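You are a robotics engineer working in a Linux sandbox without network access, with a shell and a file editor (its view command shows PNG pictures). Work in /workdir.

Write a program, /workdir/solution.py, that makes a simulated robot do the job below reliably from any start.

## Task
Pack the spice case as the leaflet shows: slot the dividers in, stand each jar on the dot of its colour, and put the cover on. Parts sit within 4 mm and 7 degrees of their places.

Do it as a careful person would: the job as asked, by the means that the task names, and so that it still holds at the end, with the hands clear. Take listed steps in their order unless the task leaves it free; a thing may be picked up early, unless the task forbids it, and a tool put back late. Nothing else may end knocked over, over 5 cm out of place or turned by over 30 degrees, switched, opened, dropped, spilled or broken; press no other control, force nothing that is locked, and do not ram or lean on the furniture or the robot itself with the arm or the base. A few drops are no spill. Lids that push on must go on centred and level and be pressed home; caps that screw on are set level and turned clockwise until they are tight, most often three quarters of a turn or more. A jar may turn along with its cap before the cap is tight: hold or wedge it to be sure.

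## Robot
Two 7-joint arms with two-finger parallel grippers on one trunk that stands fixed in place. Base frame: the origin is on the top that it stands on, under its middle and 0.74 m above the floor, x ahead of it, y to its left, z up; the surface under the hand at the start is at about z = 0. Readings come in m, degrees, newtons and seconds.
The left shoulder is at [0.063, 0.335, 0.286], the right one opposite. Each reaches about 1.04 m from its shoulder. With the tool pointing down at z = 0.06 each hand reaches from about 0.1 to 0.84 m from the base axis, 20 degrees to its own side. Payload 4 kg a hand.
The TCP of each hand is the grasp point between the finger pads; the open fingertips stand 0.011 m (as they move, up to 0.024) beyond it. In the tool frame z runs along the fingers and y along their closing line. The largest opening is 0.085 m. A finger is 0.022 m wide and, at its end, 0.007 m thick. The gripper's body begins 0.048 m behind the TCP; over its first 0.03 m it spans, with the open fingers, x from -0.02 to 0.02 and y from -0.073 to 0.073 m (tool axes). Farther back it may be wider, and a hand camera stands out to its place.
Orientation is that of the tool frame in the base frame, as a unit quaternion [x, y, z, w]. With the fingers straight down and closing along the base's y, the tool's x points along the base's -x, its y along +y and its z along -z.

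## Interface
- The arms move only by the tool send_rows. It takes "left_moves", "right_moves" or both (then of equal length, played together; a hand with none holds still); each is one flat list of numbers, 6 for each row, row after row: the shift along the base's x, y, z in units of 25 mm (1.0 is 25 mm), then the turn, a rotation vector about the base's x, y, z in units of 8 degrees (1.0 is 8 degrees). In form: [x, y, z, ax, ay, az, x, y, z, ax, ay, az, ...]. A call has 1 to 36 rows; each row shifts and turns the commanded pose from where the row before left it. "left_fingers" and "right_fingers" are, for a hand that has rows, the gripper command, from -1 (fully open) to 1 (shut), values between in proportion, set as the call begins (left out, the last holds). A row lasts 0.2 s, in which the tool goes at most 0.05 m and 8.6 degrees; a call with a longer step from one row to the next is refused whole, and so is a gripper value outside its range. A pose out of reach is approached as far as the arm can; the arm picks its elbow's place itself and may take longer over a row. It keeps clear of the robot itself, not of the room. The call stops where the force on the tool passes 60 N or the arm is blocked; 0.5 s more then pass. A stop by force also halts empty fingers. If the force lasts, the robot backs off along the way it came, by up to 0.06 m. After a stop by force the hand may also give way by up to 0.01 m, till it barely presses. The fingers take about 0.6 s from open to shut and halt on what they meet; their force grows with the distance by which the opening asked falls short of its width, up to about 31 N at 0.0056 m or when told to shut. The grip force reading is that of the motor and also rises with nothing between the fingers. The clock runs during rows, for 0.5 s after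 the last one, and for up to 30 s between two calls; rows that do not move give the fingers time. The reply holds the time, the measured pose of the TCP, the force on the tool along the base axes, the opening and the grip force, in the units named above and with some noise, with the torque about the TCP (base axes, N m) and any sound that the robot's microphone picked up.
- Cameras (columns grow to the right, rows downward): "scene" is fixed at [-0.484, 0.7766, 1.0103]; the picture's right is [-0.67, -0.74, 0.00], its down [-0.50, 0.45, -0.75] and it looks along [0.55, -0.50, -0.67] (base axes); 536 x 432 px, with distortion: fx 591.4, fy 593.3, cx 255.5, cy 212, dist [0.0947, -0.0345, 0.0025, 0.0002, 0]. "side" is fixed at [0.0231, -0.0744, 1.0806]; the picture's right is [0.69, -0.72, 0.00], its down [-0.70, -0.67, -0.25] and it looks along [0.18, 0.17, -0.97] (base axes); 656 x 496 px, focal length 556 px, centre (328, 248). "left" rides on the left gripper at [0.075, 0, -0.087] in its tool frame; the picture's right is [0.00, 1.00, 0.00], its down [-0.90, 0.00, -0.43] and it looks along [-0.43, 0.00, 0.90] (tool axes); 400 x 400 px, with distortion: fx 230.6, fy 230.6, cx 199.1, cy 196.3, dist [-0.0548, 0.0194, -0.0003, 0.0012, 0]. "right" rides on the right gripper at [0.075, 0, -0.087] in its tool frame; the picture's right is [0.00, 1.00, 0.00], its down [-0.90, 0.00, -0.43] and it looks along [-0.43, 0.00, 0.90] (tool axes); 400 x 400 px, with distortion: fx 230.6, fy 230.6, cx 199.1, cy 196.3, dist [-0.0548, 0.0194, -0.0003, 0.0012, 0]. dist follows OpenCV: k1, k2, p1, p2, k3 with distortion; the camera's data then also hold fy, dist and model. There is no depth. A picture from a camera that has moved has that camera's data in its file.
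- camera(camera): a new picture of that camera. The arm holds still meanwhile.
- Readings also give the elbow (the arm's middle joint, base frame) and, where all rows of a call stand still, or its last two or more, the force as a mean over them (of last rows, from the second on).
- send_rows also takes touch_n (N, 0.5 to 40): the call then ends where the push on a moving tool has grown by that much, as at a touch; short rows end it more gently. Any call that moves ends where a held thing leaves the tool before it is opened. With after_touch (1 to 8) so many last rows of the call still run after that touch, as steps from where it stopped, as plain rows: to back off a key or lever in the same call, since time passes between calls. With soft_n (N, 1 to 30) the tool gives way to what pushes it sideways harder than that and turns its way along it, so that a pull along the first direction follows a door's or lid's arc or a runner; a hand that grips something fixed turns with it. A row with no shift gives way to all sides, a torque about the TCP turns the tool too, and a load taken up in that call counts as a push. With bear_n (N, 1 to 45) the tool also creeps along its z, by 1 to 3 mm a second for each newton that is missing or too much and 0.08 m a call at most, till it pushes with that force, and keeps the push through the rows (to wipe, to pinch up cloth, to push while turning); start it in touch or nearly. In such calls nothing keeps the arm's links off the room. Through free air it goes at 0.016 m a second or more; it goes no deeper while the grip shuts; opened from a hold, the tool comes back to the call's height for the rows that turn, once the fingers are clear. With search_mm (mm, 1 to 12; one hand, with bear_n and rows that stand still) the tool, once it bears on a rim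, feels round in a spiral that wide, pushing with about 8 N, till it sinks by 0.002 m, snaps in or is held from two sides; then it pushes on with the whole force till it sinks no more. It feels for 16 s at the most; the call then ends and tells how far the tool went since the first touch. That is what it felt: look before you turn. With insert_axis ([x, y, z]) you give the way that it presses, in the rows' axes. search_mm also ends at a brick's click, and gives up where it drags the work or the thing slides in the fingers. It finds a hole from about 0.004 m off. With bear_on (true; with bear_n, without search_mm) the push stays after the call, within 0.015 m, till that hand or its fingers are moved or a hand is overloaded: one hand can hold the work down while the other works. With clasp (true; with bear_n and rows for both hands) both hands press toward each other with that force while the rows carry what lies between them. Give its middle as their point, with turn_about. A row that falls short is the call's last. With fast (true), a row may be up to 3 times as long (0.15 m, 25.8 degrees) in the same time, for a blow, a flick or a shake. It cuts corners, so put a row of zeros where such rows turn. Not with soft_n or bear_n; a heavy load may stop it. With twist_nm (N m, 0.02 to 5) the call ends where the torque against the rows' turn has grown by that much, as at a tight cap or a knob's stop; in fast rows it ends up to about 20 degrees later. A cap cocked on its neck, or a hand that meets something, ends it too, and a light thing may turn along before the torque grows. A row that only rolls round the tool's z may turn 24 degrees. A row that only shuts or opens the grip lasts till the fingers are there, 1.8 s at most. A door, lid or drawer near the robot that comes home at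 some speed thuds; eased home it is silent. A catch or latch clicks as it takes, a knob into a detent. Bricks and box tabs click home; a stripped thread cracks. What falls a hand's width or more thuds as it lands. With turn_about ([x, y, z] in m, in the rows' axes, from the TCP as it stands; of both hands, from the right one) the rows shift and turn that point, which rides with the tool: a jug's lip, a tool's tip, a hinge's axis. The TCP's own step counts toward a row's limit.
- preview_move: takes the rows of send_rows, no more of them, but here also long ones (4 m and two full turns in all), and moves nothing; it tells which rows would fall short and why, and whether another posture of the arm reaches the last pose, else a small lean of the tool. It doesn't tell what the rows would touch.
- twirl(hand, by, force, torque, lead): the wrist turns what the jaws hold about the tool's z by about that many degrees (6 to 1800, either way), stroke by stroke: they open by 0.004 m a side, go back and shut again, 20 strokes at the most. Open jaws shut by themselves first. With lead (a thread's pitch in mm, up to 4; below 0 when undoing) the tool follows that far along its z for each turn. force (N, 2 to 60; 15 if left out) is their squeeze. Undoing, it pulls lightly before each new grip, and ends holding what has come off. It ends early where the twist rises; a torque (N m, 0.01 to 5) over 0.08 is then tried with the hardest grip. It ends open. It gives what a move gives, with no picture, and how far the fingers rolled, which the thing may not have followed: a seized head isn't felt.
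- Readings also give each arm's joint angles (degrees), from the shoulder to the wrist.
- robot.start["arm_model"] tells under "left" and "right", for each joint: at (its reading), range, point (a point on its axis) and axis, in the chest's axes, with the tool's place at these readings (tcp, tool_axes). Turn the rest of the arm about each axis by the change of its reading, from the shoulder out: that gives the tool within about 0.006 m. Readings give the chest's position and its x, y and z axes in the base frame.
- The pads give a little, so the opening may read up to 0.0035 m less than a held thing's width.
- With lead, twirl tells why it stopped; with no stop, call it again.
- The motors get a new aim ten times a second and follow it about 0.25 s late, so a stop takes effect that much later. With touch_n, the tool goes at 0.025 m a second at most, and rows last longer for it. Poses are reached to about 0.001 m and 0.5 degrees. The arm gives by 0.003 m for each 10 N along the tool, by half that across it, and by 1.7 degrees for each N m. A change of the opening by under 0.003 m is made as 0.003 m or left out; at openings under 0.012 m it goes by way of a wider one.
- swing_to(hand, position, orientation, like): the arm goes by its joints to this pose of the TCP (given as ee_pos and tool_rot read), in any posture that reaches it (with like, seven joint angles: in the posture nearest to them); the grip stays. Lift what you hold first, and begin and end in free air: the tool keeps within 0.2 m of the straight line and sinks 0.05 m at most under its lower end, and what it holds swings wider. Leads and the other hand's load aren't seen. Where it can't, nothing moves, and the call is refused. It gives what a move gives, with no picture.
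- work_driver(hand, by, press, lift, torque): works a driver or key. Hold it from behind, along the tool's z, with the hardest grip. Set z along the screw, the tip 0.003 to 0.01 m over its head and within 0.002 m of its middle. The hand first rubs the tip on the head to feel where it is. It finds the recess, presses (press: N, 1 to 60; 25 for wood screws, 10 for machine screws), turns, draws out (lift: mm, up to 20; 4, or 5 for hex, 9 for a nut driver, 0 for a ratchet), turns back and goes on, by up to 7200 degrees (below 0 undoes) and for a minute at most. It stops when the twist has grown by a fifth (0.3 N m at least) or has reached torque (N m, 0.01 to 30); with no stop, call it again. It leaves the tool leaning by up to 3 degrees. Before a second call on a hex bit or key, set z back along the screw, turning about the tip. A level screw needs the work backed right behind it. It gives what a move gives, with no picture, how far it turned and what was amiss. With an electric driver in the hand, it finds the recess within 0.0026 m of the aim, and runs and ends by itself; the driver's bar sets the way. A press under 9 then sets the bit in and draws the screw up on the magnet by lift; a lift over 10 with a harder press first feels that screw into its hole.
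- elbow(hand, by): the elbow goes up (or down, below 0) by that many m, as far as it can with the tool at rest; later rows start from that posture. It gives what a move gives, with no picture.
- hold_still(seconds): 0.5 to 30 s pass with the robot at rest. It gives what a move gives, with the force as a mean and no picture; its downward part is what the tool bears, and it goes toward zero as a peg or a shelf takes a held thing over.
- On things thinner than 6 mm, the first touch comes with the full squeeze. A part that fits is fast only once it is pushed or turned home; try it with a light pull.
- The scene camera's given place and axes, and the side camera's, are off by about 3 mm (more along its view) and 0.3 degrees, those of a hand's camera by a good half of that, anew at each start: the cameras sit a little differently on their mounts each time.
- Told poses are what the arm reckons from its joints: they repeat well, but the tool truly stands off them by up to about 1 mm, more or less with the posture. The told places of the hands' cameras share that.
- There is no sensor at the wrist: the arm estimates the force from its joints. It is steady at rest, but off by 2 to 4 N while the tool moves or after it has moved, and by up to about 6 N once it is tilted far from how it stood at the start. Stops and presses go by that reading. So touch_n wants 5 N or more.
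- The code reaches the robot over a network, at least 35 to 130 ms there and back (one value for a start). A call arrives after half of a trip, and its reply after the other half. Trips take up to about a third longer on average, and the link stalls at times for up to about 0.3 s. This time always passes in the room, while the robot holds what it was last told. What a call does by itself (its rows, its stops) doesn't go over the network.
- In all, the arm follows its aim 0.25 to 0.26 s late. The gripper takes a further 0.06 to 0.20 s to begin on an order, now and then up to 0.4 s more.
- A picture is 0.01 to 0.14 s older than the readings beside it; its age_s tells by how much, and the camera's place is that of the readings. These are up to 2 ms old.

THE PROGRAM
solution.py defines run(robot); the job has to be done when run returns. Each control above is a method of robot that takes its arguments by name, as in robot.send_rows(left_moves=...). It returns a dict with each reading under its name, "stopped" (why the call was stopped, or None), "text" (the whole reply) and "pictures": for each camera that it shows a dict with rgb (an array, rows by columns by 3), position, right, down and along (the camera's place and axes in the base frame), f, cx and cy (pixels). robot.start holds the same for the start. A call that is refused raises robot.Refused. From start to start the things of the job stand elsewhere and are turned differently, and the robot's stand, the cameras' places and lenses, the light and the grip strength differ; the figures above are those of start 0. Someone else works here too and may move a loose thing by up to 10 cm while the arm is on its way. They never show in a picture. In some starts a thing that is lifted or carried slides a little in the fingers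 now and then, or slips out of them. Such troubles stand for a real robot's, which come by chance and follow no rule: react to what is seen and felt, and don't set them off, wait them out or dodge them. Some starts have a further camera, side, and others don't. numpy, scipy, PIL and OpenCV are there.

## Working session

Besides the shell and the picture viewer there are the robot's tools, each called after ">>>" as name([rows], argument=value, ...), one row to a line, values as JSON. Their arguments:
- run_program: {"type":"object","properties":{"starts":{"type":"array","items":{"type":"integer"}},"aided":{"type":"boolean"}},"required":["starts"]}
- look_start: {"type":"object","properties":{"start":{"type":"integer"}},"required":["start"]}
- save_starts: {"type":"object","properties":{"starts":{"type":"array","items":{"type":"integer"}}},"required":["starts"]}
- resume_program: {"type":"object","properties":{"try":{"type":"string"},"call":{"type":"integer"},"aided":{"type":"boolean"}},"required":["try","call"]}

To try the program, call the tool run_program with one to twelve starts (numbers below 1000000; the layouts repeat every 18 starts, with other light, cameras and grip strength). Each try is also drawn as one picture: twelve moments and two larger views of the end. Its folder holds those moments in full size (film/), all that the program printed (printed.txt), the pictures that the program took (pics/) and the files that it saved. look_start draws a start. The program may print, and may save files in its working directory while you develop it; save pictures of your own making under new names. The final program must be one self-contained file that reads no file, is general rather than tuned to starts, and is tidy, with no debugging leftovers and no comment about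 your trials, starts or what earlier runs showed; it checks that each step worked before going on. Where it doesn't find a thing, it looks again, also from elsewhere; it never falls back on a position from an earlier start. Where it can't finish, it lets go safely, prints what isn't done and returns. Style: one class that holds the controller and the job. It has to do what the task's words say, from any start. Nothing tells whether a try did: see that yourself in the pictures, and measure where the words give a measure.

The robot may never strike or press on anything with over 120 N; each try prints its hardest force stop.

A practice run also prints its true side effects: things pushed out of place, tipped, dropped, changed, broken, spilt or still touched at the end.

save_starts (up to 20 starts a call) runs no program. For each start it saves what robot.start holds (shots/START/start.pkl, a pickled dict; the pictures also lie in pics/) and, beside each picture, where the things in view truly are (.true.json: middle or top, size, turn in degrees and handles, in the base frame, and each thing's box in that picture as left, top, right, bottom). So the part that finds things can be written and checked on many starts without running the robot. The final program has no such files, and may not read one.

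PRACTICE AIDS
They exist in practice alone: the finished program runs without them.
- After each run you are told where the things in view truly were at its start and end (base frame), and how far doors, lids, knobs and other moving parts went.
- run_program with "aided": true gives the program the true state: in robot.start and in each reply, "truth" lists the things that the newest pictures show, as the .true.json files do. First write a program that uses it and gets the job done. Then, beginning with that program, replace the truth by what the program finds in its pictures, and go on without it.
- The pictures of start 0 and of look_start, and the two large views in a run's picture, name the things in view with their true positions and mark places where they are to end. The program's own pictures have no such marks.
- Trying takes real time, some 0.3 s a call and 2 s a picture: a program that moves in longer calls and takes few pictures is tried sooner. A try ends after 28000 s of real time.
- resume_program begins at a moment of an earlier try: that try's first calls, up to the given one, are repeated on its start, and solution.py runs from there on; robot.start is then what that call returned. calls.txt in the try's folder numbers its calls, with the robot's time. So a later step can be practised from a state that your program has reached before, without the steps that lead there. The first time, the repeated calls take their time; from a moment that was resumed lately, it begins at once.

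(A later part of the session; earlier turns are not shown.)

View /workdir/view/a.png

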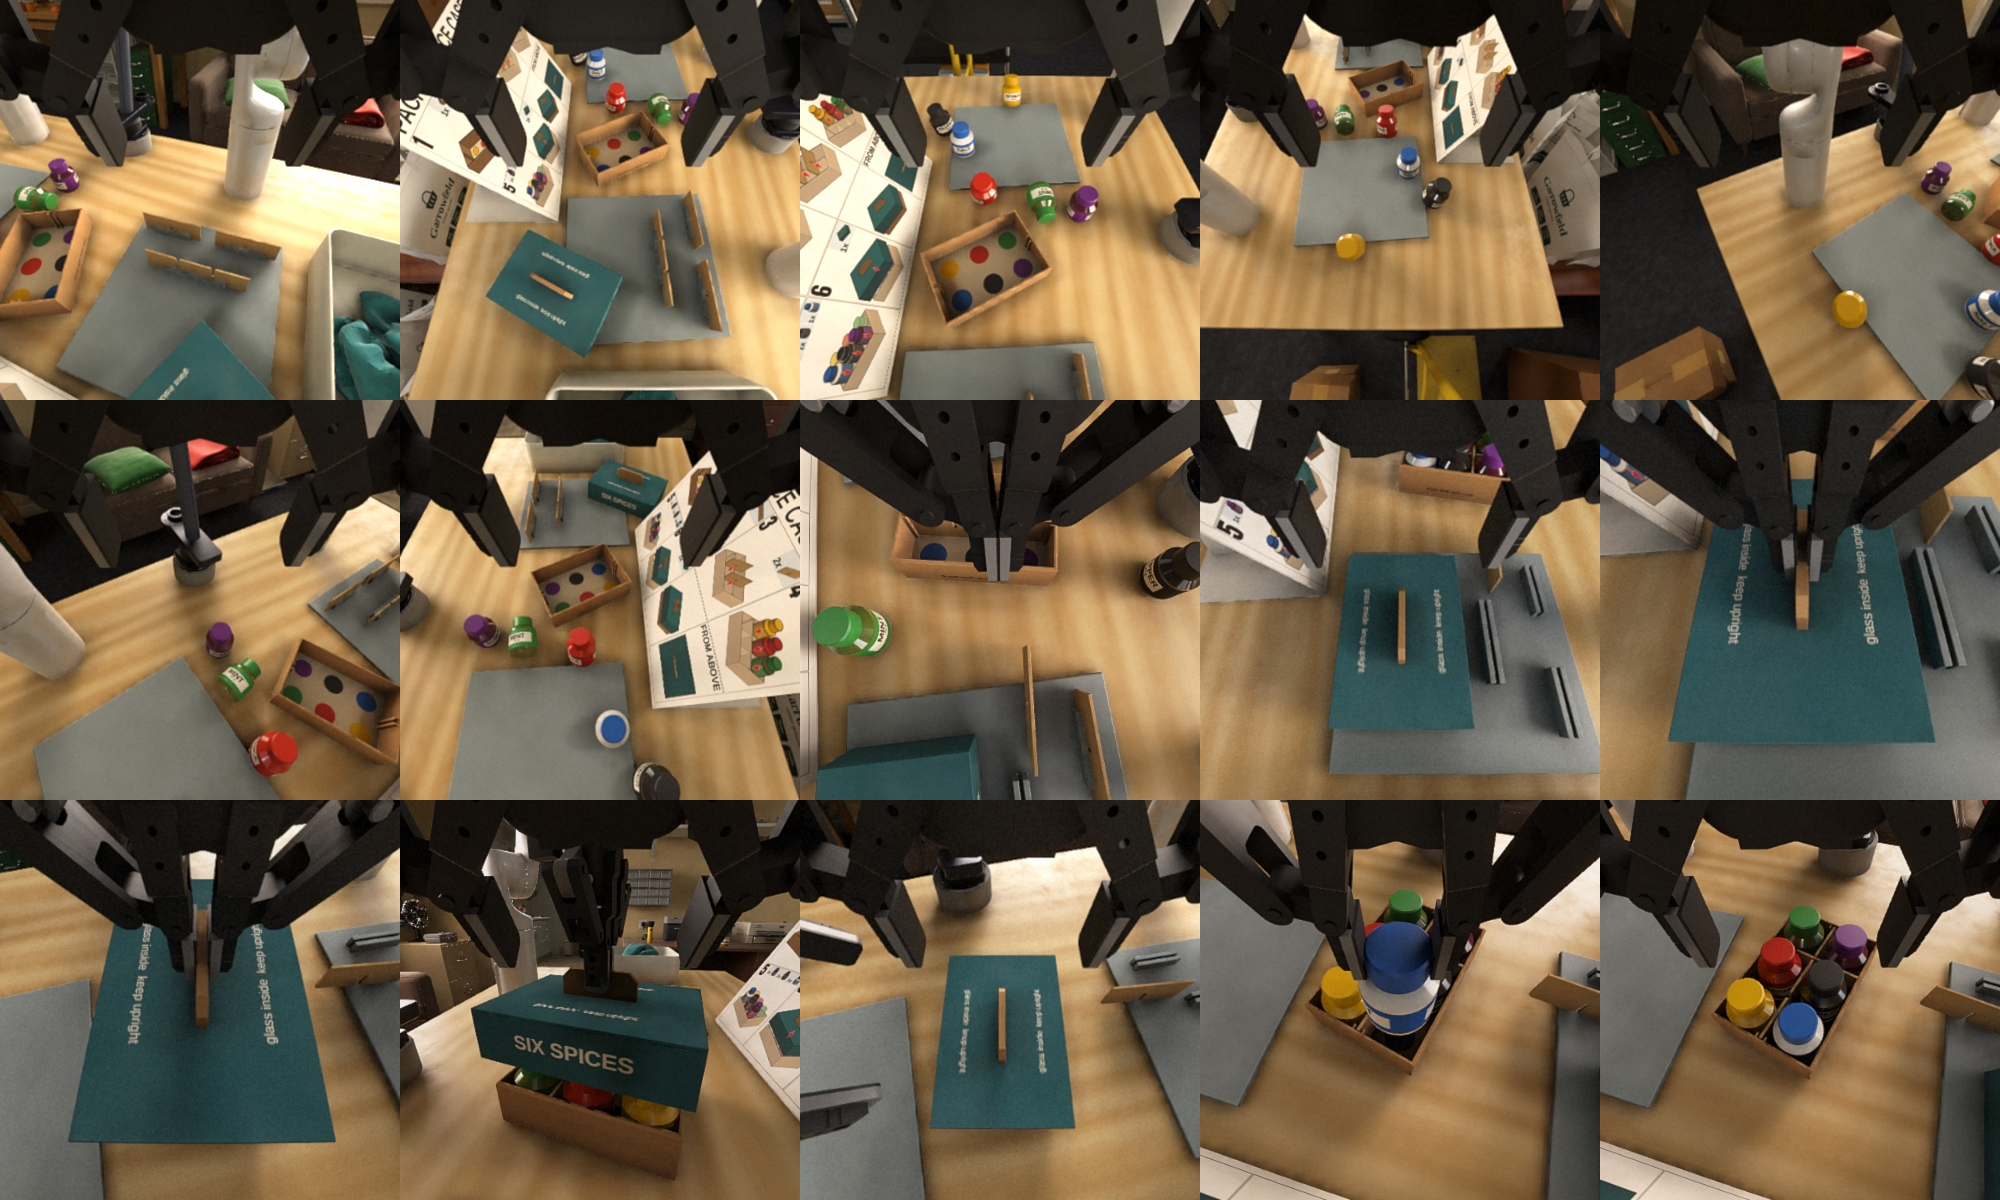

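```bash
cd /workdir && ls && ls dev runs && cat dev/aided.py
```

```text
dev
pics
runs
shots
solution.py
start0
truth.txt
view
dev:
aided.py
base.py
m1.py
m2.py
mont.py
vis.py

runs:
002_start6
003_start0
004_start0
006_start0
007_start19
007_start20
007_start22
007_start24
007_start27
007_start28
import itertools, pickle, time
import cv2
import numpy as np
from scipy.spatial.transform import Rotation

HANDS = ("left", "right")
UP = np.array([0.0, 0.0, 1.0])
WRIST = 0.309
CELL = 0.057
FLOOR = 0.004
COL={'mint':(1,.5),'paprika':(0,.5),'turmeric':(-1,.5),'sumac':(1,-.5),'pepper':(0,-.5),'salt':(-1,-.5)}

def shift(x=0.0, y=0.0, z=0.0):
    out = np.eye(4); out[:3, 3] = x, y, z
    return out
def turn(x=0.0, y=0.0, z=0.0):
    out = np.eye(4); out[:3, :3] = cv2.Rodrigues(np.radians([x, y, z]))[0]
    return out
def apply(pose, points):
    return points @ np.swapaxes(pose[..., :3, :3], -1, -2) + pose[..., None, :3, 3]
def rotvec(pose):
    return Rotation.from_matrix(pose[..., :3, :3]).as_rotvec(degrees=True)
def wrap(a): return (a + 180) % 360 - 180
inv = np.linalg.inv
norm = np.linalg.norm
DOWN = turn(y=180)
def tip(opening): return 0.024 - 0.013 * (opening / 0.085) ** 2.4

class Packer:
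    def __init__(self, robot):
        self.robot = robot
        self.state = robot.start
        self.things = {}
        self.held = {h: None for h in HANDS}
        self.opening = {h: 0.085 for h in HANDS}
        self.shoulder = {}; self.sense = {}
        for h in HANDS:
            m = robot.start["arm_model"][h]
            self.shoulder[h] = np.array(robot.start["chest position"]) + m["point"][1]
            self.sense[h] = -np.sign(np.dot(m["axis"][6], m["tool_axes"][2]))
        self.shots = []
        self.truth = robot.start.get('truth')

    def tool(self, hand):
        out = shift(*self.state[hand + "_ee_pos"])
        out[:3, :3] = Rotation.from_quat(self.state[hand + "_tool_rot"]).as_matrix()
        return out

    def strain(self, hand, poses):
        axis = poses[..., :3, 2]
        span = poses[..., :3, 3] - WRIST * axis - self.shoulder[hand]
        d = norm(span, axis=-1)
        line = span / d[..., None]
        up = UP - line * line[..., 2:]
        up /= norm(up, axis=-1, keepdims=True)
        c = np.clip((d ** 2 + 0.3143 ** 2 - 0.4208 ** 2) / (2 * d * 0.3143), -1, 1)[..., None]
        forearm = c * line - np.sqrt(1 - c ** 2) * up
        bend = np.degrees(np.arccos(np.clip((forearm * axis).sum(-1), -1, 1)))
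        cost = (np.maximum(0.275 - d, 0) / 0.025) ** 2 + (np.maximum(d - 0.66, 0) / 0.05) ** 2 + (np.maximum(bend - 95, 0) / 15) ** 2
        cost = cost + (np.maximum(np.abs(self.split(hand, poses)[2]) - 130, 0) / 35) ** 2
        return np.where((d > 0.249) & (d < 0.72) & (bend < 116), cost, np.inf)

    def split(self, hand, poses):
        axis, x = poses[..., :3, 2], poses[..., :3, 0]
        lean = np.cross(-UP, axis)
        lean = lean / np.maximum(norm(lean, axis=-1, keepdims=True), 1e-9) * np.degrees(np.arccos(np.clip(-axis[..., 2:], -1, 1)))
        level = x - (axis - UP) * x[..., 2:] / (axis[..., 2:] - 1)
        span = poses[..., :3, 3] - WRIST * axis - self.shoulder[hand]
        bearing = np.degrees(np.arctan2(span[..., 1], span[..., 0]))
        return lean, bearing, wrap(np.degrees(np.arctan2(level[..., 1], level[..., 0])) - bearing)

    def roll_now(self, hand):
        q = self.state[hand + "_joint angles"]
        guess = self.sense[hand] * (q[6] + 0.6 * q[4])
        return guess + wrap(self.split(hand, self.tool(hand))[2] - guess)

    def sweep(self, hand, a, b, roll):
        (la, ba, ra), (lb, bb, rb) = self.split(hand, a), self.split(hand, b)
        ra = roll + wrap(ra - roll)
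        spin = rb + bb - ra - ba
        if abs(wrap(spin)) < 20: spin = wrap(spin)
        n = int(np.ceil(max(norm(b[:3, 3] - a[:3, 3]) / 0.035, np.hypot(spin, norm(lb - la)) / 7.5, 1)))
        out = []
        for t in np.arange(1, n + 1) / n:
            p = shift(*(a[:3, 3] + t * (b[:3, 3] - a[:3, 3]))) @ turn(*(la + t * (lb - la))) @ turn(z=ra + ba + t * spin + 180) @ DOWN
            span = p[:3, 3] - WRIST * p[:3, 2] - self.shoulder[hand]
            need = np.sqrt(max(0.255 ** 2 - span[2] ** 2, 0.15 ** 2)) - norm(span[:2])
            if need > 0 and t < 1: p[:2, 3] += need * span[:2] / norm(span[:2])
            out.append(p)
        return out, ra + ba + spin - bb

    def hand_balls(self, opening):
        end, half = tip(opening), opening / 2
        balls = [(0, 0, -z, 0.042) for z in (0.125, 0.16, 0.2, 0.24, 0.28, 0.32)]
        balls += [(0.083, 0, -0.1, 0.022), (0.055, 0, -0.115, 0.014), (-0.04, 0, -0.097, 0.025), (0, 0, -0.07, 0.024)]
        for s in (-1, 1):
            balls += [(x, s * (half + 0.0035), end - z, 0.004) for x in (-0.007, 0.007) for z in (0.004, 0.012)]
            balls += [(x, s * (half + 0.007), end - 0.024, 0.007) for x in (-0.004, 0.004)]
            balls += [(x, s * (half + 0.016), end - 0.047, 0.013) for x in (-0.006, 0.006)]
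            balls += [(0, s * (0.036 + 0.22 * opening), end - 0.07, 0.02), (0, s * 0.05, -0.075, 0.02), (0.06, s * 0.025, -0.157, 0.025)]
        return np.array(balls)

    def solids(self, name):
        if name == "case":
            return [(shift(s * 0.0858, 0, 0.025), (0.0018, 0.059, 0.025)) for s in (-1, 1)] + [(shift(0, s * 0.0573, 0.025), (0.0875, 0.0018, 0.025)) for s in (-1, 1)]
        if name == "cover":
            return [(shift(z=0.025), (0.092, 0.0635, 0.025)), (shift(z=0.0625), (0.035, 0.003, 0.0125))]
        if name == "basket":
            return [(shift(z=0.05), (0.15, 0.11, 0.055))]
        if name == "leaflet":
            return [(turn(y=28.4) @ shift(z=0.15), (0.003, 0.21, 0.152)), (shift(0.11, 0, 0.05), (0.08, 0.17, 0.05))]
        if "divider" in name:
            return [(shift(z=0.022), (0.083 if "long" in name else 0.0545, 0.0015, 0.022))]
        return [(shift(z=0.022), (0.025, 0.022)), (shift(z=0.05), (0.018, 0.02))]

    def clearance(self, poses, balls, skip=()):
        points = apply(np.asarray(poses), balls[:, :3])
        gap = points[..., 2].copy()
        solids = [(shift(z=0.03), (0.052, 0.03)), (shift(-0.03, 0, 0.09), (0.095, 0.028, 0.018)), (shift(-0.014, 0, 0.1) @ turn(y=-12.5) @ shift(z=0.4), (0.025, 0.4))]
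        solids += [(shift(*self.shoulder[h][:2], 0.16), (0.052, 0.17)) for h in HANDS]
        solids += [(pose @ place, size) for name, pose in self.things.items() if name not in skip and pose is not None for place, size in self.solids(name)]
        for pose, size in solids:
            local = np.abs((points - pose[:3, 3]) @ pose[:3, :3])
            if len(size) == 2:
                local = np.stack([np.hypot(local[..., 0], local[..., 1]), local[..., 2]], -1)
            over = local - size
            gap = np.minimum(gap, norm(np.maximum(over, 0), axis=-1) + np.minimum(over.max(-1), 0))
        return (gap - balls[:, 3]).min(-1)

    def rows(self, start, poses):
        chain = np.array([start] + list(poses))
        moves = np.diff(chain[:, :3, 3], axis=0) / 0.025
        turns = rotvec(chain[1:] @ inv(chain[:-1])) / 8
        return np.hstack([moves, turns])

    def in_reach(self, hand, poses):
        poses = list(poses)
        keep = np.unique(np.round(np.linspace(0, len(poses) - 1, min(36, len(poses)))).astype(int))
        try:
            reply = self.robot.preview_move(**{hand + "_moves": self.rows(self.tool(hand), [poses[i] for i in keep]).ravel().tolist()})
        except self.robot.Refused as e:
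            print('   preview refused', e); return False
        if "fall short" in reply["text"]: print('   ', reply['text'][:200])
        return "fall short" not in reply["text"]

    def follow(self, hand, poses, step=0.04, **options):
        rows = []
        for row in self.rows(self.tool(hand), poses):
            n = int(np.ceil(max(norm(row[:3]) * 0.025 / step, norm(row[3:]) * 8 / 8.4, 1e-6)))
            rows += [row / n] * n
        for i in range(0, len(rows), 36):
            self.state = self.robot.send_rows(**{hand + "_moves": np.ravel(rows[i:i + 36]).tolist()}, **options)
            if self.state["stopped"]:
                print('   STOP', self.state['stopped'], self.state[hand+'_force'])
                return False
        return True

    def err(self, hand, goal):
        t = self.tool(hand)
        return np.round((t[:3, 3] - goal[:3, 3]) * 1000, 1), np.round(rotvec(t @ inv(goal)), 2)

    def route(self, hand, a, b, roll):
        high = max(a[2, 3], b[2, 3], 0.17)
        path = []
        for p, q in zip((a, shift(z=high - a[2, 3]) @ a, shift(z=high - b[2, 3]) @ b), (shift(z=high - a[2, 3]) @ a, shift(z=high - b[2, 3]) @ b, b)):
            if not np.allclose(p, q, atol=1e-4):
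                leg, roll = self.sweep(hand, p, q, roll); path += leg
        return path or [b], roll

    def travel(self, hand, goal):
        path, _ = self.route(hand, self.tool(hand), goal, self.roll_now(hand))
        ok = self.follow(hand, path)
        e = self.err(hand, goal)
        if norm(e[0]) > 3: print('   travel short', hand, e, self.state[hand + '_joint angles'])
        return ok

    def fingers(self, hand, opening):
        self.opening[hand] = opening
        self.state = self.robot.send_rows(**{hand + "_moves": [0.0] * 6, hand + "_fingers": float(np.clip(1 - opening / 0.0425, -1, 1))})
        return self.state[hand + "_grip_width"]

    def look(self, hand, name):
        r = self.robot.camera(camera=hand)
        pic = dict(r['pictures'][hand]); pic.update(name=name, hand=hand, truth=r.get('truth'), tool=self.tool(hand), state={k: v for k, v in self.state.items() if k not in ('pictures', 'truth', 'arm_model')}, held=dict(self.held))
        self.shots.append(pic); self.truth = r.get('truth')
        return pic

    def home(self, hand):
        s = 1 if hand == "left" else -1
        return shift(0.36, s * 0.42, 0.3) @ turn(z=180 + s * 60) @ DOWN

    def view_pose(self, target, dist, heading, slope):
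        rot = turn(z=heading) @ turn(y=-(slope - 12)) @ DOWN
        ray = (turn(z=heading) @ turn(y=-slope))[:3, :3] @ -UP
        return shift(*(np.array(target) - dist * ray)) @ rot @ shift(-0.075, 0, 0.087)

    # ---------------- aided
    def read_truth(self, only=None):
        cross = 0
        for t in self.truth or []:
            n = t['name']; c = np.array(t['centre'])
            if n == 'spice case': k, h = 'case', 0.025
            elif n == 'spice case cover': k, h = 'cover', 0.0375
            elif n == 'long divider': k, h = n, 0.022
            elif n == 'cross divider':
                ks = [k for k in ('cross divider 1', 'cross divider 2') if k in self.things]
                k = 'cross divider %d' % (len(ks) + 1) if len(ks) < 2 else min(ks, key=lambda k: norm(self.things[k][:2, 3] - c[:2])); h = 0.022
            elif n == 'spice case leaflet':
                self.things['leaflet'] = shift(c[0] - 0.0965, c[1], 0); continue
            elif n == 'divider board':
                self.things['basket'] = shift(0.345, c[1] + 0.265, 0); continue
            elif n.endswith(' jar'): k, h = n[:-4], 0.035
            else: continue
            T = shift(*c) @ turn(z=t['yaw']) @ shift(z=-h)
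            if k in self.things and norm(T[:3,3]-self.things[k][:3,3])>0.006: print('   MOVED', k, np.round(self.things[k][:3,3],3), np.round(T[:3,3],3), t['yaw'], t['tilt'], 'clock', self.state['clock'])
            self.things[k] = T; self.tilt[k] = t['tilt']

    def in_hand(self, hand, name, tag):
        key = 'cross divider' if 'cross' in name else name
        ts = [t for t in self.truth if key in t['name']]
        if not ts: print('   not seen', name); return
        T = self.tool(hand)
        t = min(ts, key=lambda t: norm(np.array(t['centre']) - T[:3, 3]))
        print('   in hand', tag, np.round((inv(T) @ np.r_[t['centre'], 1])[:3] * 1000, 1), 'tilt', t['tilt'], 'yaw', t['yaw'], 'w', self.state[hand + '_grip_width'], 't', self.state['clock'])

    def grasps(self, name):
        if name == "cover":
            return [shift(z=0.056 + tip(0.006)) @ turn(z=z) @ DOWN for z in (0, 180)], 0.03
        out = []
        if "divider" in name:
            for x in ((0,) if "long" in name else (-0.022, 0.022)):
                for z, lean in itertools.product((0, 180), range(-36, 37, 6)):
                    a = np.radians(lean)
                    out.append(shift(x, 0, 0.022 + 0.011 * abs(np.sin(a))) @ turn(z=z) @ turn(y=lean) @ DOWN @ shift(z=-tip(0.003)))
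            return out, 0.024
        for z, lean in itertools.product(range(0, 360, 15), (0, -12, 12, -20, 20, -28, 28, -36, 36)):
            a = np.radians(abs(lean))
            back = (0.0625 - 0.0525 - 0.011 * np.sin(a)) / np.cos(a)
            out.append(shift(z=0.0625) @ turn(z=z) @ turn(y=lean) @ DOWN @ shift(z=back - tip(0.036)))
        return out, 0.056

    def goals(self, name):
        case = self.things['case']
        if name == 'cover': return [case @ shift(z=0.026) @ turn(z=z) for z in (0, 180)]
        if name == 'long divider': return [case @ shift(z=FLOOR) @ turn(z=z) for z in (0, 180)]
        if 'cross' in name: return [case @ shift((-1) ** int(name[-1]) * CELL / 2, 0, FLOOR) @ turn(z=z) for z in (90, -90)]
        return [case @ shift(COL[name][0] * CELL, COL[name][1] * CELL, FLOOR) @ turn(z=z) for z in range(0, 360, 15)]

    def plans(self, name):
        grasps, opening = self.grasps(name)
        grasps = np.array(grasps); goals = np.array(self.goals(name))
        picks = self.things[name] @ grasps
        puts = goals[None] @ grasps[:, None]
        balls = self.hand_balls(opening)
        gap = np.minimum(self.clearance(picks, balls, [name]), self.clearance(picks @ shift(z=-0.04), balls, [name]))
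        gap2 = self.clearance(puts, self.hand_balls(0.044 if name in COL else 0.014), [name])
        room = lambda g, w: np.where(g > 0.001, (np.maximum(w - g, 0) / w) ** 2 * 3, np.inf)
        lean = lambda p: (np.degrees(np.arccos(np.clip(-p[..., 2, 2], -1, 1))) / 25) ** 2
        out = []
        for hand in HANDS:
            a = np.maximum(self.strain(hand, picks), self.strain(hand, picks @ shift(z=-0.1))) + room(gap, 0.02) + lean(picks)
            b = np.maximum(self.strain(hand, puts), self.strain(hand, shift(z=0.1) @ puts)) + room(gap2, 0.008)
            spin = np.abs(self.split(hand, puts)[2] - self.split(hand, picks)[2][:, None]) / 360
            cost = a[:, None] + b + spin + np.abs(self.split(hand, picks)[2][:, None] - self.roll_now(hand)) / 720 + norm(picks[0, :2, 3] - self.shoulder[hand][:2]) * 2
            for i in range(len(grasps)):
                j = np.argmin(cost[i])
                if np.isfinite(cost[i, j]): out.append((cost[i, j], hand, grasps[i], j, opening, gap[i], gap2[i, j]))
        return sorted(out, key=lambda o: o[0])

    def pack(self, name):
        for attempt in range(3):
            for cost, hand, grasp, j, opening, g1, g2 in self.plans(name)[:8]:
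                other = HANDS[hand == 'left']
                if norm(self.tool(other)[:3, 3] - self.home(other)[:3, 3]) > 0.02: self.travel(other, self.home(other))
                pick = self.things[name] @ grasp; put = self.goals(name)[j] @ grasp
                p1, roll = self.route(hand, self.tool(hand), pick @ shift(z=-0.1), self.roll_now(hand))
                p2, roll = self.route(hand, pick, put, roll)
                if self.in_reach(hand, p1 + [pick] + p2): break
            else:
                print('NO PLAN', name); return
            print(name, hand, 'cost %.2f gaps %.3f %.3f' % (cost, g1, g2), 'lean', np.round(self.split(hand, pick)[0]), 'roll', np.round(self.split(hand, pick)[2]), np.round(self.split(hand, put)[2]), 't', self.state['clock'])
            before = self.things[name]
            if self.opening[hand] != 0.085: self.fingers(hand, 0.085)
            self.travel(hand, pick @ shift(z=-0.1))
            self.look(hand, 'pre ' + name); self.read_truth()
            if norm(before[:3, 3] - self.things[name][:3, 3]) < 0.006: break
        self.fingers(hand, opening)
        self.follow(hand, [pick @ shift(z=-0.03)])
        self.follow(hand, [pick], step=0.005, touch_n=10)
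        print('   pick err', self.err(hand, pick), self.state[hand + '_joint angles'])
        self.truth = self.state.get('truth'); self.read_truth()
        w = self.fingers(hand, 0)
        grasp = inv(self.things[name]) @ self.tool(hand)
        self.held[hand] = (name, inv(grasp))
        self.look(hand, 'grip ' + name); self.in_hand(hand, name, 'grip')
        self.follow(hand, [shift(z=0.04) @ self.tool(hand)], step=0.01)
        put = self.goals(name)[j] @ grasp
        rise = 0.055 if name == 'cover' else 0.06 if 'divider' in name else 0.08
        if not self.travel(hand, shift(z=rise) @ put):
            self.robot.hold_still(seconds=2)
            self.look(hand, 'lost ' + name); self.read_truth(); self.held[hand] = None; self.fingers(hand, 0.085); self.robot.camera(camera='scene'); return
        self.look(hand, 'hover ' + name); self.in_hand(hand, name, 'hover')
        keep = self.things[name]; self.things[name] = shift(z=rise) @ self.goals(name)[j]; self.read_truth()
        if norm((self.goals(name)[j] @ grasp - put)[:3, 3]) > 0.005:
            self.travel(hand, shift(z=rise) @ self.goals(name)[j] @ grasp); self.look(hand, 'hover ' + name)
        put = self.goals(name)[j] @ grasp
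        if 'divider' in name or name == 'cover':
            yaw = np.degrees(np.arctan2(put[1, 1], put[0, 1])); s = 1 if other == 'left' else -1
            vs = [(self.strain(other, self.view_pose(self.things['case'][:3, 3] + [0, 0, 0.06], 0.25, yaw + b + o, sl)) + (o / 40) ** 2 + ((sl - 55) / 20) ** 2 + (wrap(yaw + b + o + s * 90) / 90) ** 2, yaw + b + o, sl) for b in (0, 180) for o in range(-50, 51, 10) for sl in (35, 45, 55)]
            vs = [self.view_pose(self.things['case'][:3, 3] + [0, 0, 0.06], 0.25, h, sl) for c, h, sl in sorted(vs)]
            v = ([v for v in vs if self.clearance(v, self.hand_balls(0.085)) > 0.03] + vs)[0]
            print('   observer', self.strain(other, v), self.clearance(v, self.hand_balls(0.085)))
            if self.clearance(v, self.hand_balls(0.085)) > 0.02 and self.in_reach(other, self.route(other, self.tool(other), v, self.roll_now(other))[0]):
                self.travel(other, v); self.look(other, 'observe ' + name); self.in_hand(hand, name, 'observed')
        near = shift(z=0.028 if name == 'cover' else 0.05) @ put
        self.follow(hand, [near], step=0.01)
        self.follow(hand, [near])
        print('   near err', self.err(hand, near), self.state[hand + '_joint angles'])
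        self.truth = self.state.get('truth'); self.in_hand(hand, name, 'near'); print('   case now', [(t['centre'], t['yaw']) for t in self.truth if t['name'] == 'spice case'])
        self.follow(hand, [shift(z=-0.001) @ put], step=0.003, touch_n=7)
        print('   put err', self.err(hand, put), self.state[hand + '_force'])
        self.truth = self.state.get('truth'); self.in_hand(hand, name, 'put')
        self.fingers(hand, 0.044 if name in COL else 0.014); self.held[hand] = None
        self.follow(hand, [self.tool(hand) @ shift(z=-0.04), self.tool(hand) @ shift(z=-0.1)], step=0.02)
        self.fingers(hand, 0.085)
        self.things[name] = self.goals(name)[j]
        self.look(hand, 'after ' + name); self.read_truth()
        print('   result', np.round((inv(self.goals(name)[j]) @ self.things[name])[:3, 3] * 1000, 1), self.tilt[name])

    def peek(self, name):
        c = self.things[name][:3, 3] + [0, 0, 0.035]
        vs = [self.view_pose(c, 0.21, h, sl) for h in range(0, 360, 30) for sl in (15, 30)]
        vs = sorted([v for v in vs if self.clearance(v, self.hand_balls(0.085)) > 0.02], key=lambda v: self.strain('right', v))
        self.travel('left', self.home('left'))
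        for v in vs[:3:2]:
            if np.isfinite(self.strain('right', v)):
                self.travel('right', v); self.look('right', 'peek ' + name)

    def survey(self):
        for hand in HANDS:
            home = self.home(hand)
            self.follow(hand, [shift(0.36, np.clip(abs(self.tool(hand)[1,3]),0.25,0.5)*np.sign(home[1,3]), 0.33) @ shift(*-self.tool(hand)[:3, 3]) @ self.tool(hand)])
        for hand in HANDS:
            home = self.home(hand)
            self.state = self.robot.swing_to(hand=hand, position=home[:3, 3].tolist(), orientation=Rotation.from_matrix(home[:3, :3]).as_quat().tolist(), like=[-15, 5, 0, 100, 0, 75, -45])
            print(hand, self.state[hand + '_joint angles'], self.state['clock'])
        views = {'right': [((0.42, -0.42, 0), 0.48, 90, 12), ((0.2, -0.42, 0), 0.45, 150, 25), ((0.2, -0.1, 0), 0.45, 150, 22), ((0.42, -0.1, 0), 0.45, 90, 15)],
                 'left': [((0.27, 0.3, 0), 0.42, 200, 30), ((0.42, 0.3, 0), 0.45, -90, 12), ((0.35, 0.03, 0), 0.42, -90, 18)]}
        for hand in HANDS:
            for v in views[hand]:
                self.travel(hand, self.view_pose(*v)); self.look(hand, 'survey'); self.read_truth()
            c = self.things['case'][:3, 3]
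            for heading in ((-60, -150, -240) if hand == 'left' else (60, 150, 240)):
                self.travel(hand, self.view_pose(c, 0.24, heading, 12)); self.look(hand, 'calib'); self.read_truth()
            self.travel(hand, self.home(hand))

    def run(self):
        self.tilt = {}; self.read_truth()
        t = time.time()
        try:
            self.survey()
            print('survey', time.time() - t, self.state['clock'])
            for name in ['long divider', 'cross divider 1', 'cross divider 2'] + list(COL) + ['cover']:
                if self.tilt[name] > 8: self.peek(name); print('skip', name); continue
                self.pack(name)
        finally:
            pickle.dump(self.shots, open('shots.pkl', 'wb'))
            print('real', time.time() - t, 'pics', len(self.shots))

def run(robot):
    Packer(robot).run()
```

```bash
cd /workdir && cat dev/vis.py dev/mont.py dev/base.py && cat truth.txt | head -80
```

```text
import numpy as np, cv2, pickle
from scipy.spatial.transform import Rotation as Rot
from scipy.optimize import least_squares
def camR(p): return np.array([p['right'],p['down'],p['along']]).T
def K(p): return np.array([[p['f'],0,p['cx']],[0,p.get('fy',p['f']),p['cy']],[0,0,1]])
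def proj(p,X):
    X=(np.atleast_2d(X)-p['position'])@camR(p)
    return cv2.projectPoints(X.astype(float),np.zeros(3),np.zeros(3),K(p),np.array(p.get('dist',np.zeros(5)),float))[0][:,0]
def ray(p,uv):
    n=cv2.undistortPoints(np.array(uv,float).reshape(-1,1,2),K(p),np.array(p.get('dist',np.zeros(5)),float))[:,0]
    return np.c_[n,np.ones(len(n))]@camR(p).T
def onz(p,uv,z):
    d=ray(p,uv); return p['position']+d*((z-p['position'][2])/d[:,2:3])
def tri(ps,uvs):
    A=np.zeros((3,3));b=np.zeros(3)
    for p,uv in zip(ps,uvs):
        d=ray(p,uv)[0]; d/=np.linalg.norm(d); M=np.eye(3)-np.outer(d,d); A+=M; b+=M@p['position']
    return np.linalg.solve(A,b)
def plane(p,o,ex,ey,xr,yr,res,grid=None):
    xs=np.arange(xr[0],xr[1],res); ys=np.arange(yr[1],yr[0],-res)
    X=np.array(o)+xs[None,:,None]*np.array(ex)+ys[:,None,None]*np.array(ey)
    uv=proj(p,X.reshape(-1,3)).reshape(len(ys),len(xs),2).astype(np.float32)
    im=cv2.remap(np.ascontiguousarray(p['rgb'][:,:,::-1]),uv[...,0],uv[...,1],cv2.INTER_CUBIC)
    if grid:
        for g in np.arange(np.ceil(xr[0]/grid),xr[1]/grid):
            u=int(round((g*grid-xr[0])/res)); cv2.line(im,(u,0),(u,8),(255,255,255),1); cv2.putText(im,str(int(round(g*grid*1000))),(u-8,20),0,0.35,(255,255,255))
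        for g in np.arange(np.ceil(yr[0]/grid),yr[1]/grid):
            v=int(round((yr[1]-g*grid)/res)); cv2.line(im,(0,v),(8,v),(255,255,255),1); cv2.putText(im,str(int(round(g*grid*1000))),(10,v+4),0,0.35,(255,255,255))
    return im
import sys,pickle,cv2,numpy as np
def mont(ims,cols,out,scale=1.0):
    ims=[cv2.resize(i,None,fx=scale,fy=scale,interpolation=cv2.INTER_CUBIC) for i in ims]
    h=max(i.shape[0] for i in ims); w=max(i.shape[1] for i in ims)
    rows=(len(ims)+cols-1)//cols
    c=np.zeros((rows*h,cols*w,3),np.uint8)
    for k,i in enumerate(ims):
        c[k//cols*h:k//cols*h+i.shape[0],k%cols*w:k%cols*w+i.shape[1]]=i
    cv2.imwrite(out,c)
if __name__=='__main__':
    sh=pickle.load(open(sys.argv[1],'rb'))
    idx=eval(sys.argv[2]); sc=float(sys.argv[3]); cols=int(sys.argv[4])
    mont([np.ascontiguousarray(sh[i]['rgb'][::-1,::-1,::-1]) for i in idx],cols,'view/a.png',sc)
import numpy as np, cv2, pickle, time
from scipy.spatial.transform import Rotation as Rot
DOWN = Rot.from_quat([0,1,0,0])
def ori(yaw=0, pitch=0, roll=0):
    return Rot.from_euler('z',yaw,degrees=True)*Rot.from_euler('y',-pitch,degrees=True)*Rot.from_euler('x',roll,degrees=True)*DOWN
class C:
    def __init__(s, robot):
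        s.r=robot; s.last=robot.start; s.shots=[]
    def pose(s,h):
        return np.array(s.last[h+'_ee_pos']), Rot.from_quat(s.last[h+'_tool_rot'])
    def go(s,h,p,R=None,step=0.04,**kw):
        p0,R0=s.pose(h)
        if R is None: R=R0
        d=np.array(p)-p0; w=(R*R0.inv()).as_rotvec(degrees=True)
        n=int(max(1,np.ceil(np.linalg.norm(d)/step),np.ceil(np.linalg.norm(w)/8)))
        row=list(d/n/0.025)+list(w/n/8)
        while n>0:
            k=min(n,36); n-=k
            s.last=s.r.send_rows(**{h+'_moves':[float(v) for v in row]*k},**kw)
        p1,R1=s.pose(h)
        print('go',h,np.round(p,4),'err mm',np.round((p1-p)*1000,1),'deg',np.round((R1*R.inv()).as_rotvec(degrees=True),2),s.last['stopped'],list(s.last.get('pictures',{})), s.last[h+'_joint angles'])
        return s.last
    def look(s,h,name):
        r=s.r.camera(camera=h)
        pic=dict(r['pictures'][h]); pic['name']=name; pic['truth']=r.get('truth'); pic['read']={k:v for k,v in r.items() if k not in('pictures','truth')}
        s.shots.append(pic)
        pickle.dump(s.shots,open('shots.pkl','wb'))
        return pic
    def cam_at(s,h,target,dist,yaw,pitch,name,roll=0):
        R=ori(yaw,pitch,roll)
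        along=R.apply([-0.43,0,0.903])
        p=np.array(target)-dist*along-R.apply([0.075,0,-0.087])
        s.go(h,p,R); return s.look(h,name)
== 0 ['scene', 'right', 'left', 'side'] [0.5271, 0.4029, 0.3031] [0.4564, -0.0534, 0.2672] [0.0, -0.0, 0.2857] [0.06, 0.33, -0.1283] [0.06, -0.33, -0.1283] [-0.484   0.7766  1.0103]
    clothes basket [0.345, 0.642, 0.045] [0.22, 0.29, 0.09] -90.0 0
    cross divider [0.237, 0.44, 0.031] [0.109, 0.003, 0.044] -90.0 0
    cross divider [0.238, 0.304, 0.031] [0.109, 0.003, 0.044] -90.0 0
    divider board [0.342, 0.373, 0.013] [0.27, 0.28, 0.025] -90.0 0
    jar board [0.345, -0.22, 0.005] [0.27, 0.28, 0.009] -90.0 0
    long divider [0.307, 0.373, 0.031] [0.166, 0.003, 0.044] -90.0 0
    mint jar [0.111, -0.008, 0.035] [0.05, 0.05, 0.07] -18.0 0
    paprika jar [0.399, -0.159, 0.044] [0.05, 0.05, 0.07] 17.0 0
    pepper jar [0.24, -0.15, 0.044] [0.05, 0.05, 0.07] 3.0 0
    salt jar [0.45, -0.242, 0.044] [0.05, 0.05, 0.07] -73.0 0
    spice case [0.323, 0.063, 0.025] [0.175, 0.118, 0.05] 121.0 0
    spice case cover [0.472, 0.391, 0.047] [0.184, 0.127, 0.075] 0.0 0
    spice case leaflet [0.605, 0.07, 0.133] [0.42, 0.193, 0.265] -90.0 0
    sumac jar [0.32, -0.121, 0.044] [0.05, 0.05, 0.07] -180.0 0
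    teal t-shirt [0.363, 0.654, 0.04] None None None
    turmeric jar [0.184, -0.273, 0.04] [0.05, 0.05, 0.07] 110.0 14
== 1 ['scene', 'right', 'left', 'side'] [0.5434, 0.0179, 0.3017] [0.2758, -0.7537, 0.2644] [-0.0001, 0.0001, 0.2857] [0.06, 0.33, -0.1283] [0.06, -0.33, -0.1283] [-0.7096 -1.1288  1.3506]
    cross divider [0.235, 0.158, 0.031] [0.109, 0.003, 0.044] -91.0 0
    cross divider [0.238, 0.294, 0.031] [0.109, 0.003, 0.044] -91.0 0
    divider board [0.341, 0.224, 0.013] [0.27, 0.28, 0.025] -91.0 0
    long divider [0.306, 0.225, 0.031] [0.166, 0.003, 0.044] -91.0 0
    mint jar [0.374, -0.571, 0.035] [0.05, 0.05, 0.07] 136.0 0
    paprika jar [0.27, -0.314, 0.044] [0.05, 0.05, 0.07] 51.0 0
    pepper jar [0.345, -0.467, 0.044] [0.05, 0.05, 0.07] -12.0 0
    salt jar [0.161, -0.518, 0.035] [0.05, 0.05, 0.07] -169.0 0
    spice case [0.347, -0.073, 0.025] [0.175, 0.118, 0.05] -119.0 0
    spice case cover [0.454, 0.233, 0.047] [0.184, 0.127, 0.075] -175.0 0
    spice case leaflet [0.605, -0.08, 0.133] [0.42, 0.193, 0.265] -90.0 0
    sumac jar [0.154, -0.448, 0.025] [0.05, 0.05, 0.07] 96.0 90
    turmeric jar [0.139, -0.151, 0.035] [0.05, 0.05, 0.07] 105.0 0
== 2 ['scene', 'right', 'left', 'side'] [0.4534, 0.0749, 0.3542] [0.4153, -0.3507, 0.334] [-0.0, 0.0001, 0.2859] [0.06, 0.33, -0.1283] [0.06, -0.33, -0.1283] [0.9123 0.0448 0.8593]
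    cross divider [0.218, 0.213, 0.031] [0.109, 0.003, 0.044] -91.0 0
    cross divider [0.221, 0.349, 0.031] [0.109, 0.003, 0.044] -91.0 0
    divider board [0.324, 0.279, 0.013] [0.27, 0.28, 0.025] -91.0 0
    jar board [0.343, -0.321, 0.005] [0.27, 0.28, 0.009] -87.0 0
    long divider [0.289, 0.28, 0.031] [0.166, 0.003, 0.044] -91.0 0
    mint jar [0.175, -0.21, 0.04] [0.05, 0.05, 0.07] -104.0 15
    paprika jar [0.357, -0.217, 0.044] [0.05, 0.05, 0.07] -63.0 0
    pepper jar [0.21, -0.376, 0.044] [0.05, 0.05, 0.07] -168.0 0
    salt jar [0.433, -0.434, 0.044] [0.05, 0.05, 0.07] -38.0 0
    spice case [0.354, -0.023, 0.025] [0.175, 0.118, 0.05] -32.0 0
    spice case cover [0.411, 0.293, 0.047] [0.184, 0.127, 0.075] 11.0 0
    spice case leaflet [0.605, -0.03, 0.133] [0.42, 0.193, 0.265] -90.0 0
    sumac jar [0.455, -0.197, 0.044] [0.05, 0.05, 0.07] 81.0 0
    turmeric jar [0.269, -0.448, 0.044] [0.05, 0.05, 0.07] -103.0 0
== 3 ['scene', 'right', 'left', 'side'] [0.4541, 0.0724, 0.3556] [0.3593, -0.2859, 0.345] [-0.0003, 0.0001, 0.2858] [0.06, 0.33, -0.1283] [0.06, -0.33, -0.1283] [-0.5648 -1.3346  1.1201]
    cross divider [0.24, 0.142, 0.031] [0.109, 0.003, 0.044] -90.0 0
    cross divider [0.24, 0.278, 0.031] [0.109, 0.003, 0.044] -90.0 0
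    divider board [0.345, 0.21, 0.013] [0.27, 0.28, 0.025] -90.0 0
    jar board [0.341, -0.376, 0.005] [0.27, 0.28, 0.009] -88.0 0
    long divider [0.31, 0.21, 0.031] [0.166, 0.003, 0.044] -90.0 0
    mint jar [0.061, -0.15, 0.035] [0.05, 0.05, 0.07] -23.0 0
    paprika jar [0.269, -0.259, 0.044] [0.05, 0.05, 0.07] -86.0 0
    pepper jar [0.34, -0.285, 0.044] [0.05, 0.05, 0.07] 111.0 0
    salt jar [0.471, -0.452, 0.044] [0.05, 0.05, 0.07] -101.0 0
    spice case [0.335, -0.084, 0.025] [0.175, 0.118, 0.05] 166.0 0
    spice case cover [0.462, 0.28, 0.047] [0.184, 0.127, 0.075] 14.0 0
    spice case leaflet [0.605, -0.08, 0.133] [0.42, 0.193, 0.265] -90.0 0
    sumac jar [0.218, -0.382, 0.044] [0.05, 0.05, 0.07] -143.0 0
    turmeric jar [0.291, -0.533, 0.04] [0.05, 0.05, 0.07] -35.0 15
== 4 ['scene', 'right', 'left', 'side'] [0.5399, 0.0602, 0.3021] [0.5267, -0.5426, 0.2654] [0.0001, -0.0002, 0.2857] [0.06, 0.33, -0.1283] [0.06, -0.33, -0.1283] [ 0.8646 -0.4537  0.9288]
    cross divider [0.235, 0.282, 0.031] [0.109, 0.003, 0.044] -87.0 0
    cross divider [0.241, 0.146, 0.031] [0.109, 0.003, 0.044] -87.0 0
    divider board [0.343, 0.219, 0.013] [0.27, 0.28, 0.025] -87.0 0
    jar board [0.332, -0.389, 0.005] [0.27, 0.28, 0.009] -97.0 0
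    long divider [0.308, 0.217, 0.031] [0.166, 0.003, 0.044] -87.0 0
    mint jar [0.438, -0.564, 0.039] [0.05, 0.05, 0.07] -135.0 12
    paprika jar [0.196, -0.401, 0.044] [0.05, 0.05, 0.07] -11.0 0
    pepper jar [0.342, -0.304, 0.044] [0.05, 0.05, 0.07] 176.0 0
    salt jar [0.118, -0.176, 0.035] [0.05, 0.05, 0.07] 131.0 0
    spice case [0.36, -0.1, 0.025] [0.175, 0.118, 0.05] -95.0 0
    spice case cover [0.487, 0.263, 0.046] [0.184, 0.127, 0.075] 4.0 5
    spice case leaflet [0.605, -0.08, 0.133] [0.42, 0.193, 0.265] -90.0 0
    sumac jar [0.583, -0.376, 0.035] [0.05, 0.05, 0.07] 48.0 0
    turmeric jar [0.298, -0.483, 0.044] [0.05, 0.05, 0.07] 24.0 0
== 5 ['scene', 'right', 'left', 'side'] [0.4962, 0.3925, 0.3143] [0.3757, -0.0131, 0.3461] [-0.0001, 0.0, 0.2858] [0.06, 0.33, -0.1283] [0.06, -0.33, -0.1283] [ 0.8145 -0.052   0.9858]
    clothes basket [0.345, 0.692, 0.045] [0.22, 0.29, 0.09] -90.0 0
    cross divider [0.241, 0.348, 0.031] [0.109, 0.003, 0.044] -90.0 0
    cross divider [0.242, 0.484, 0.031] [0.109, 0.003, 0.044] -90.0 0
```

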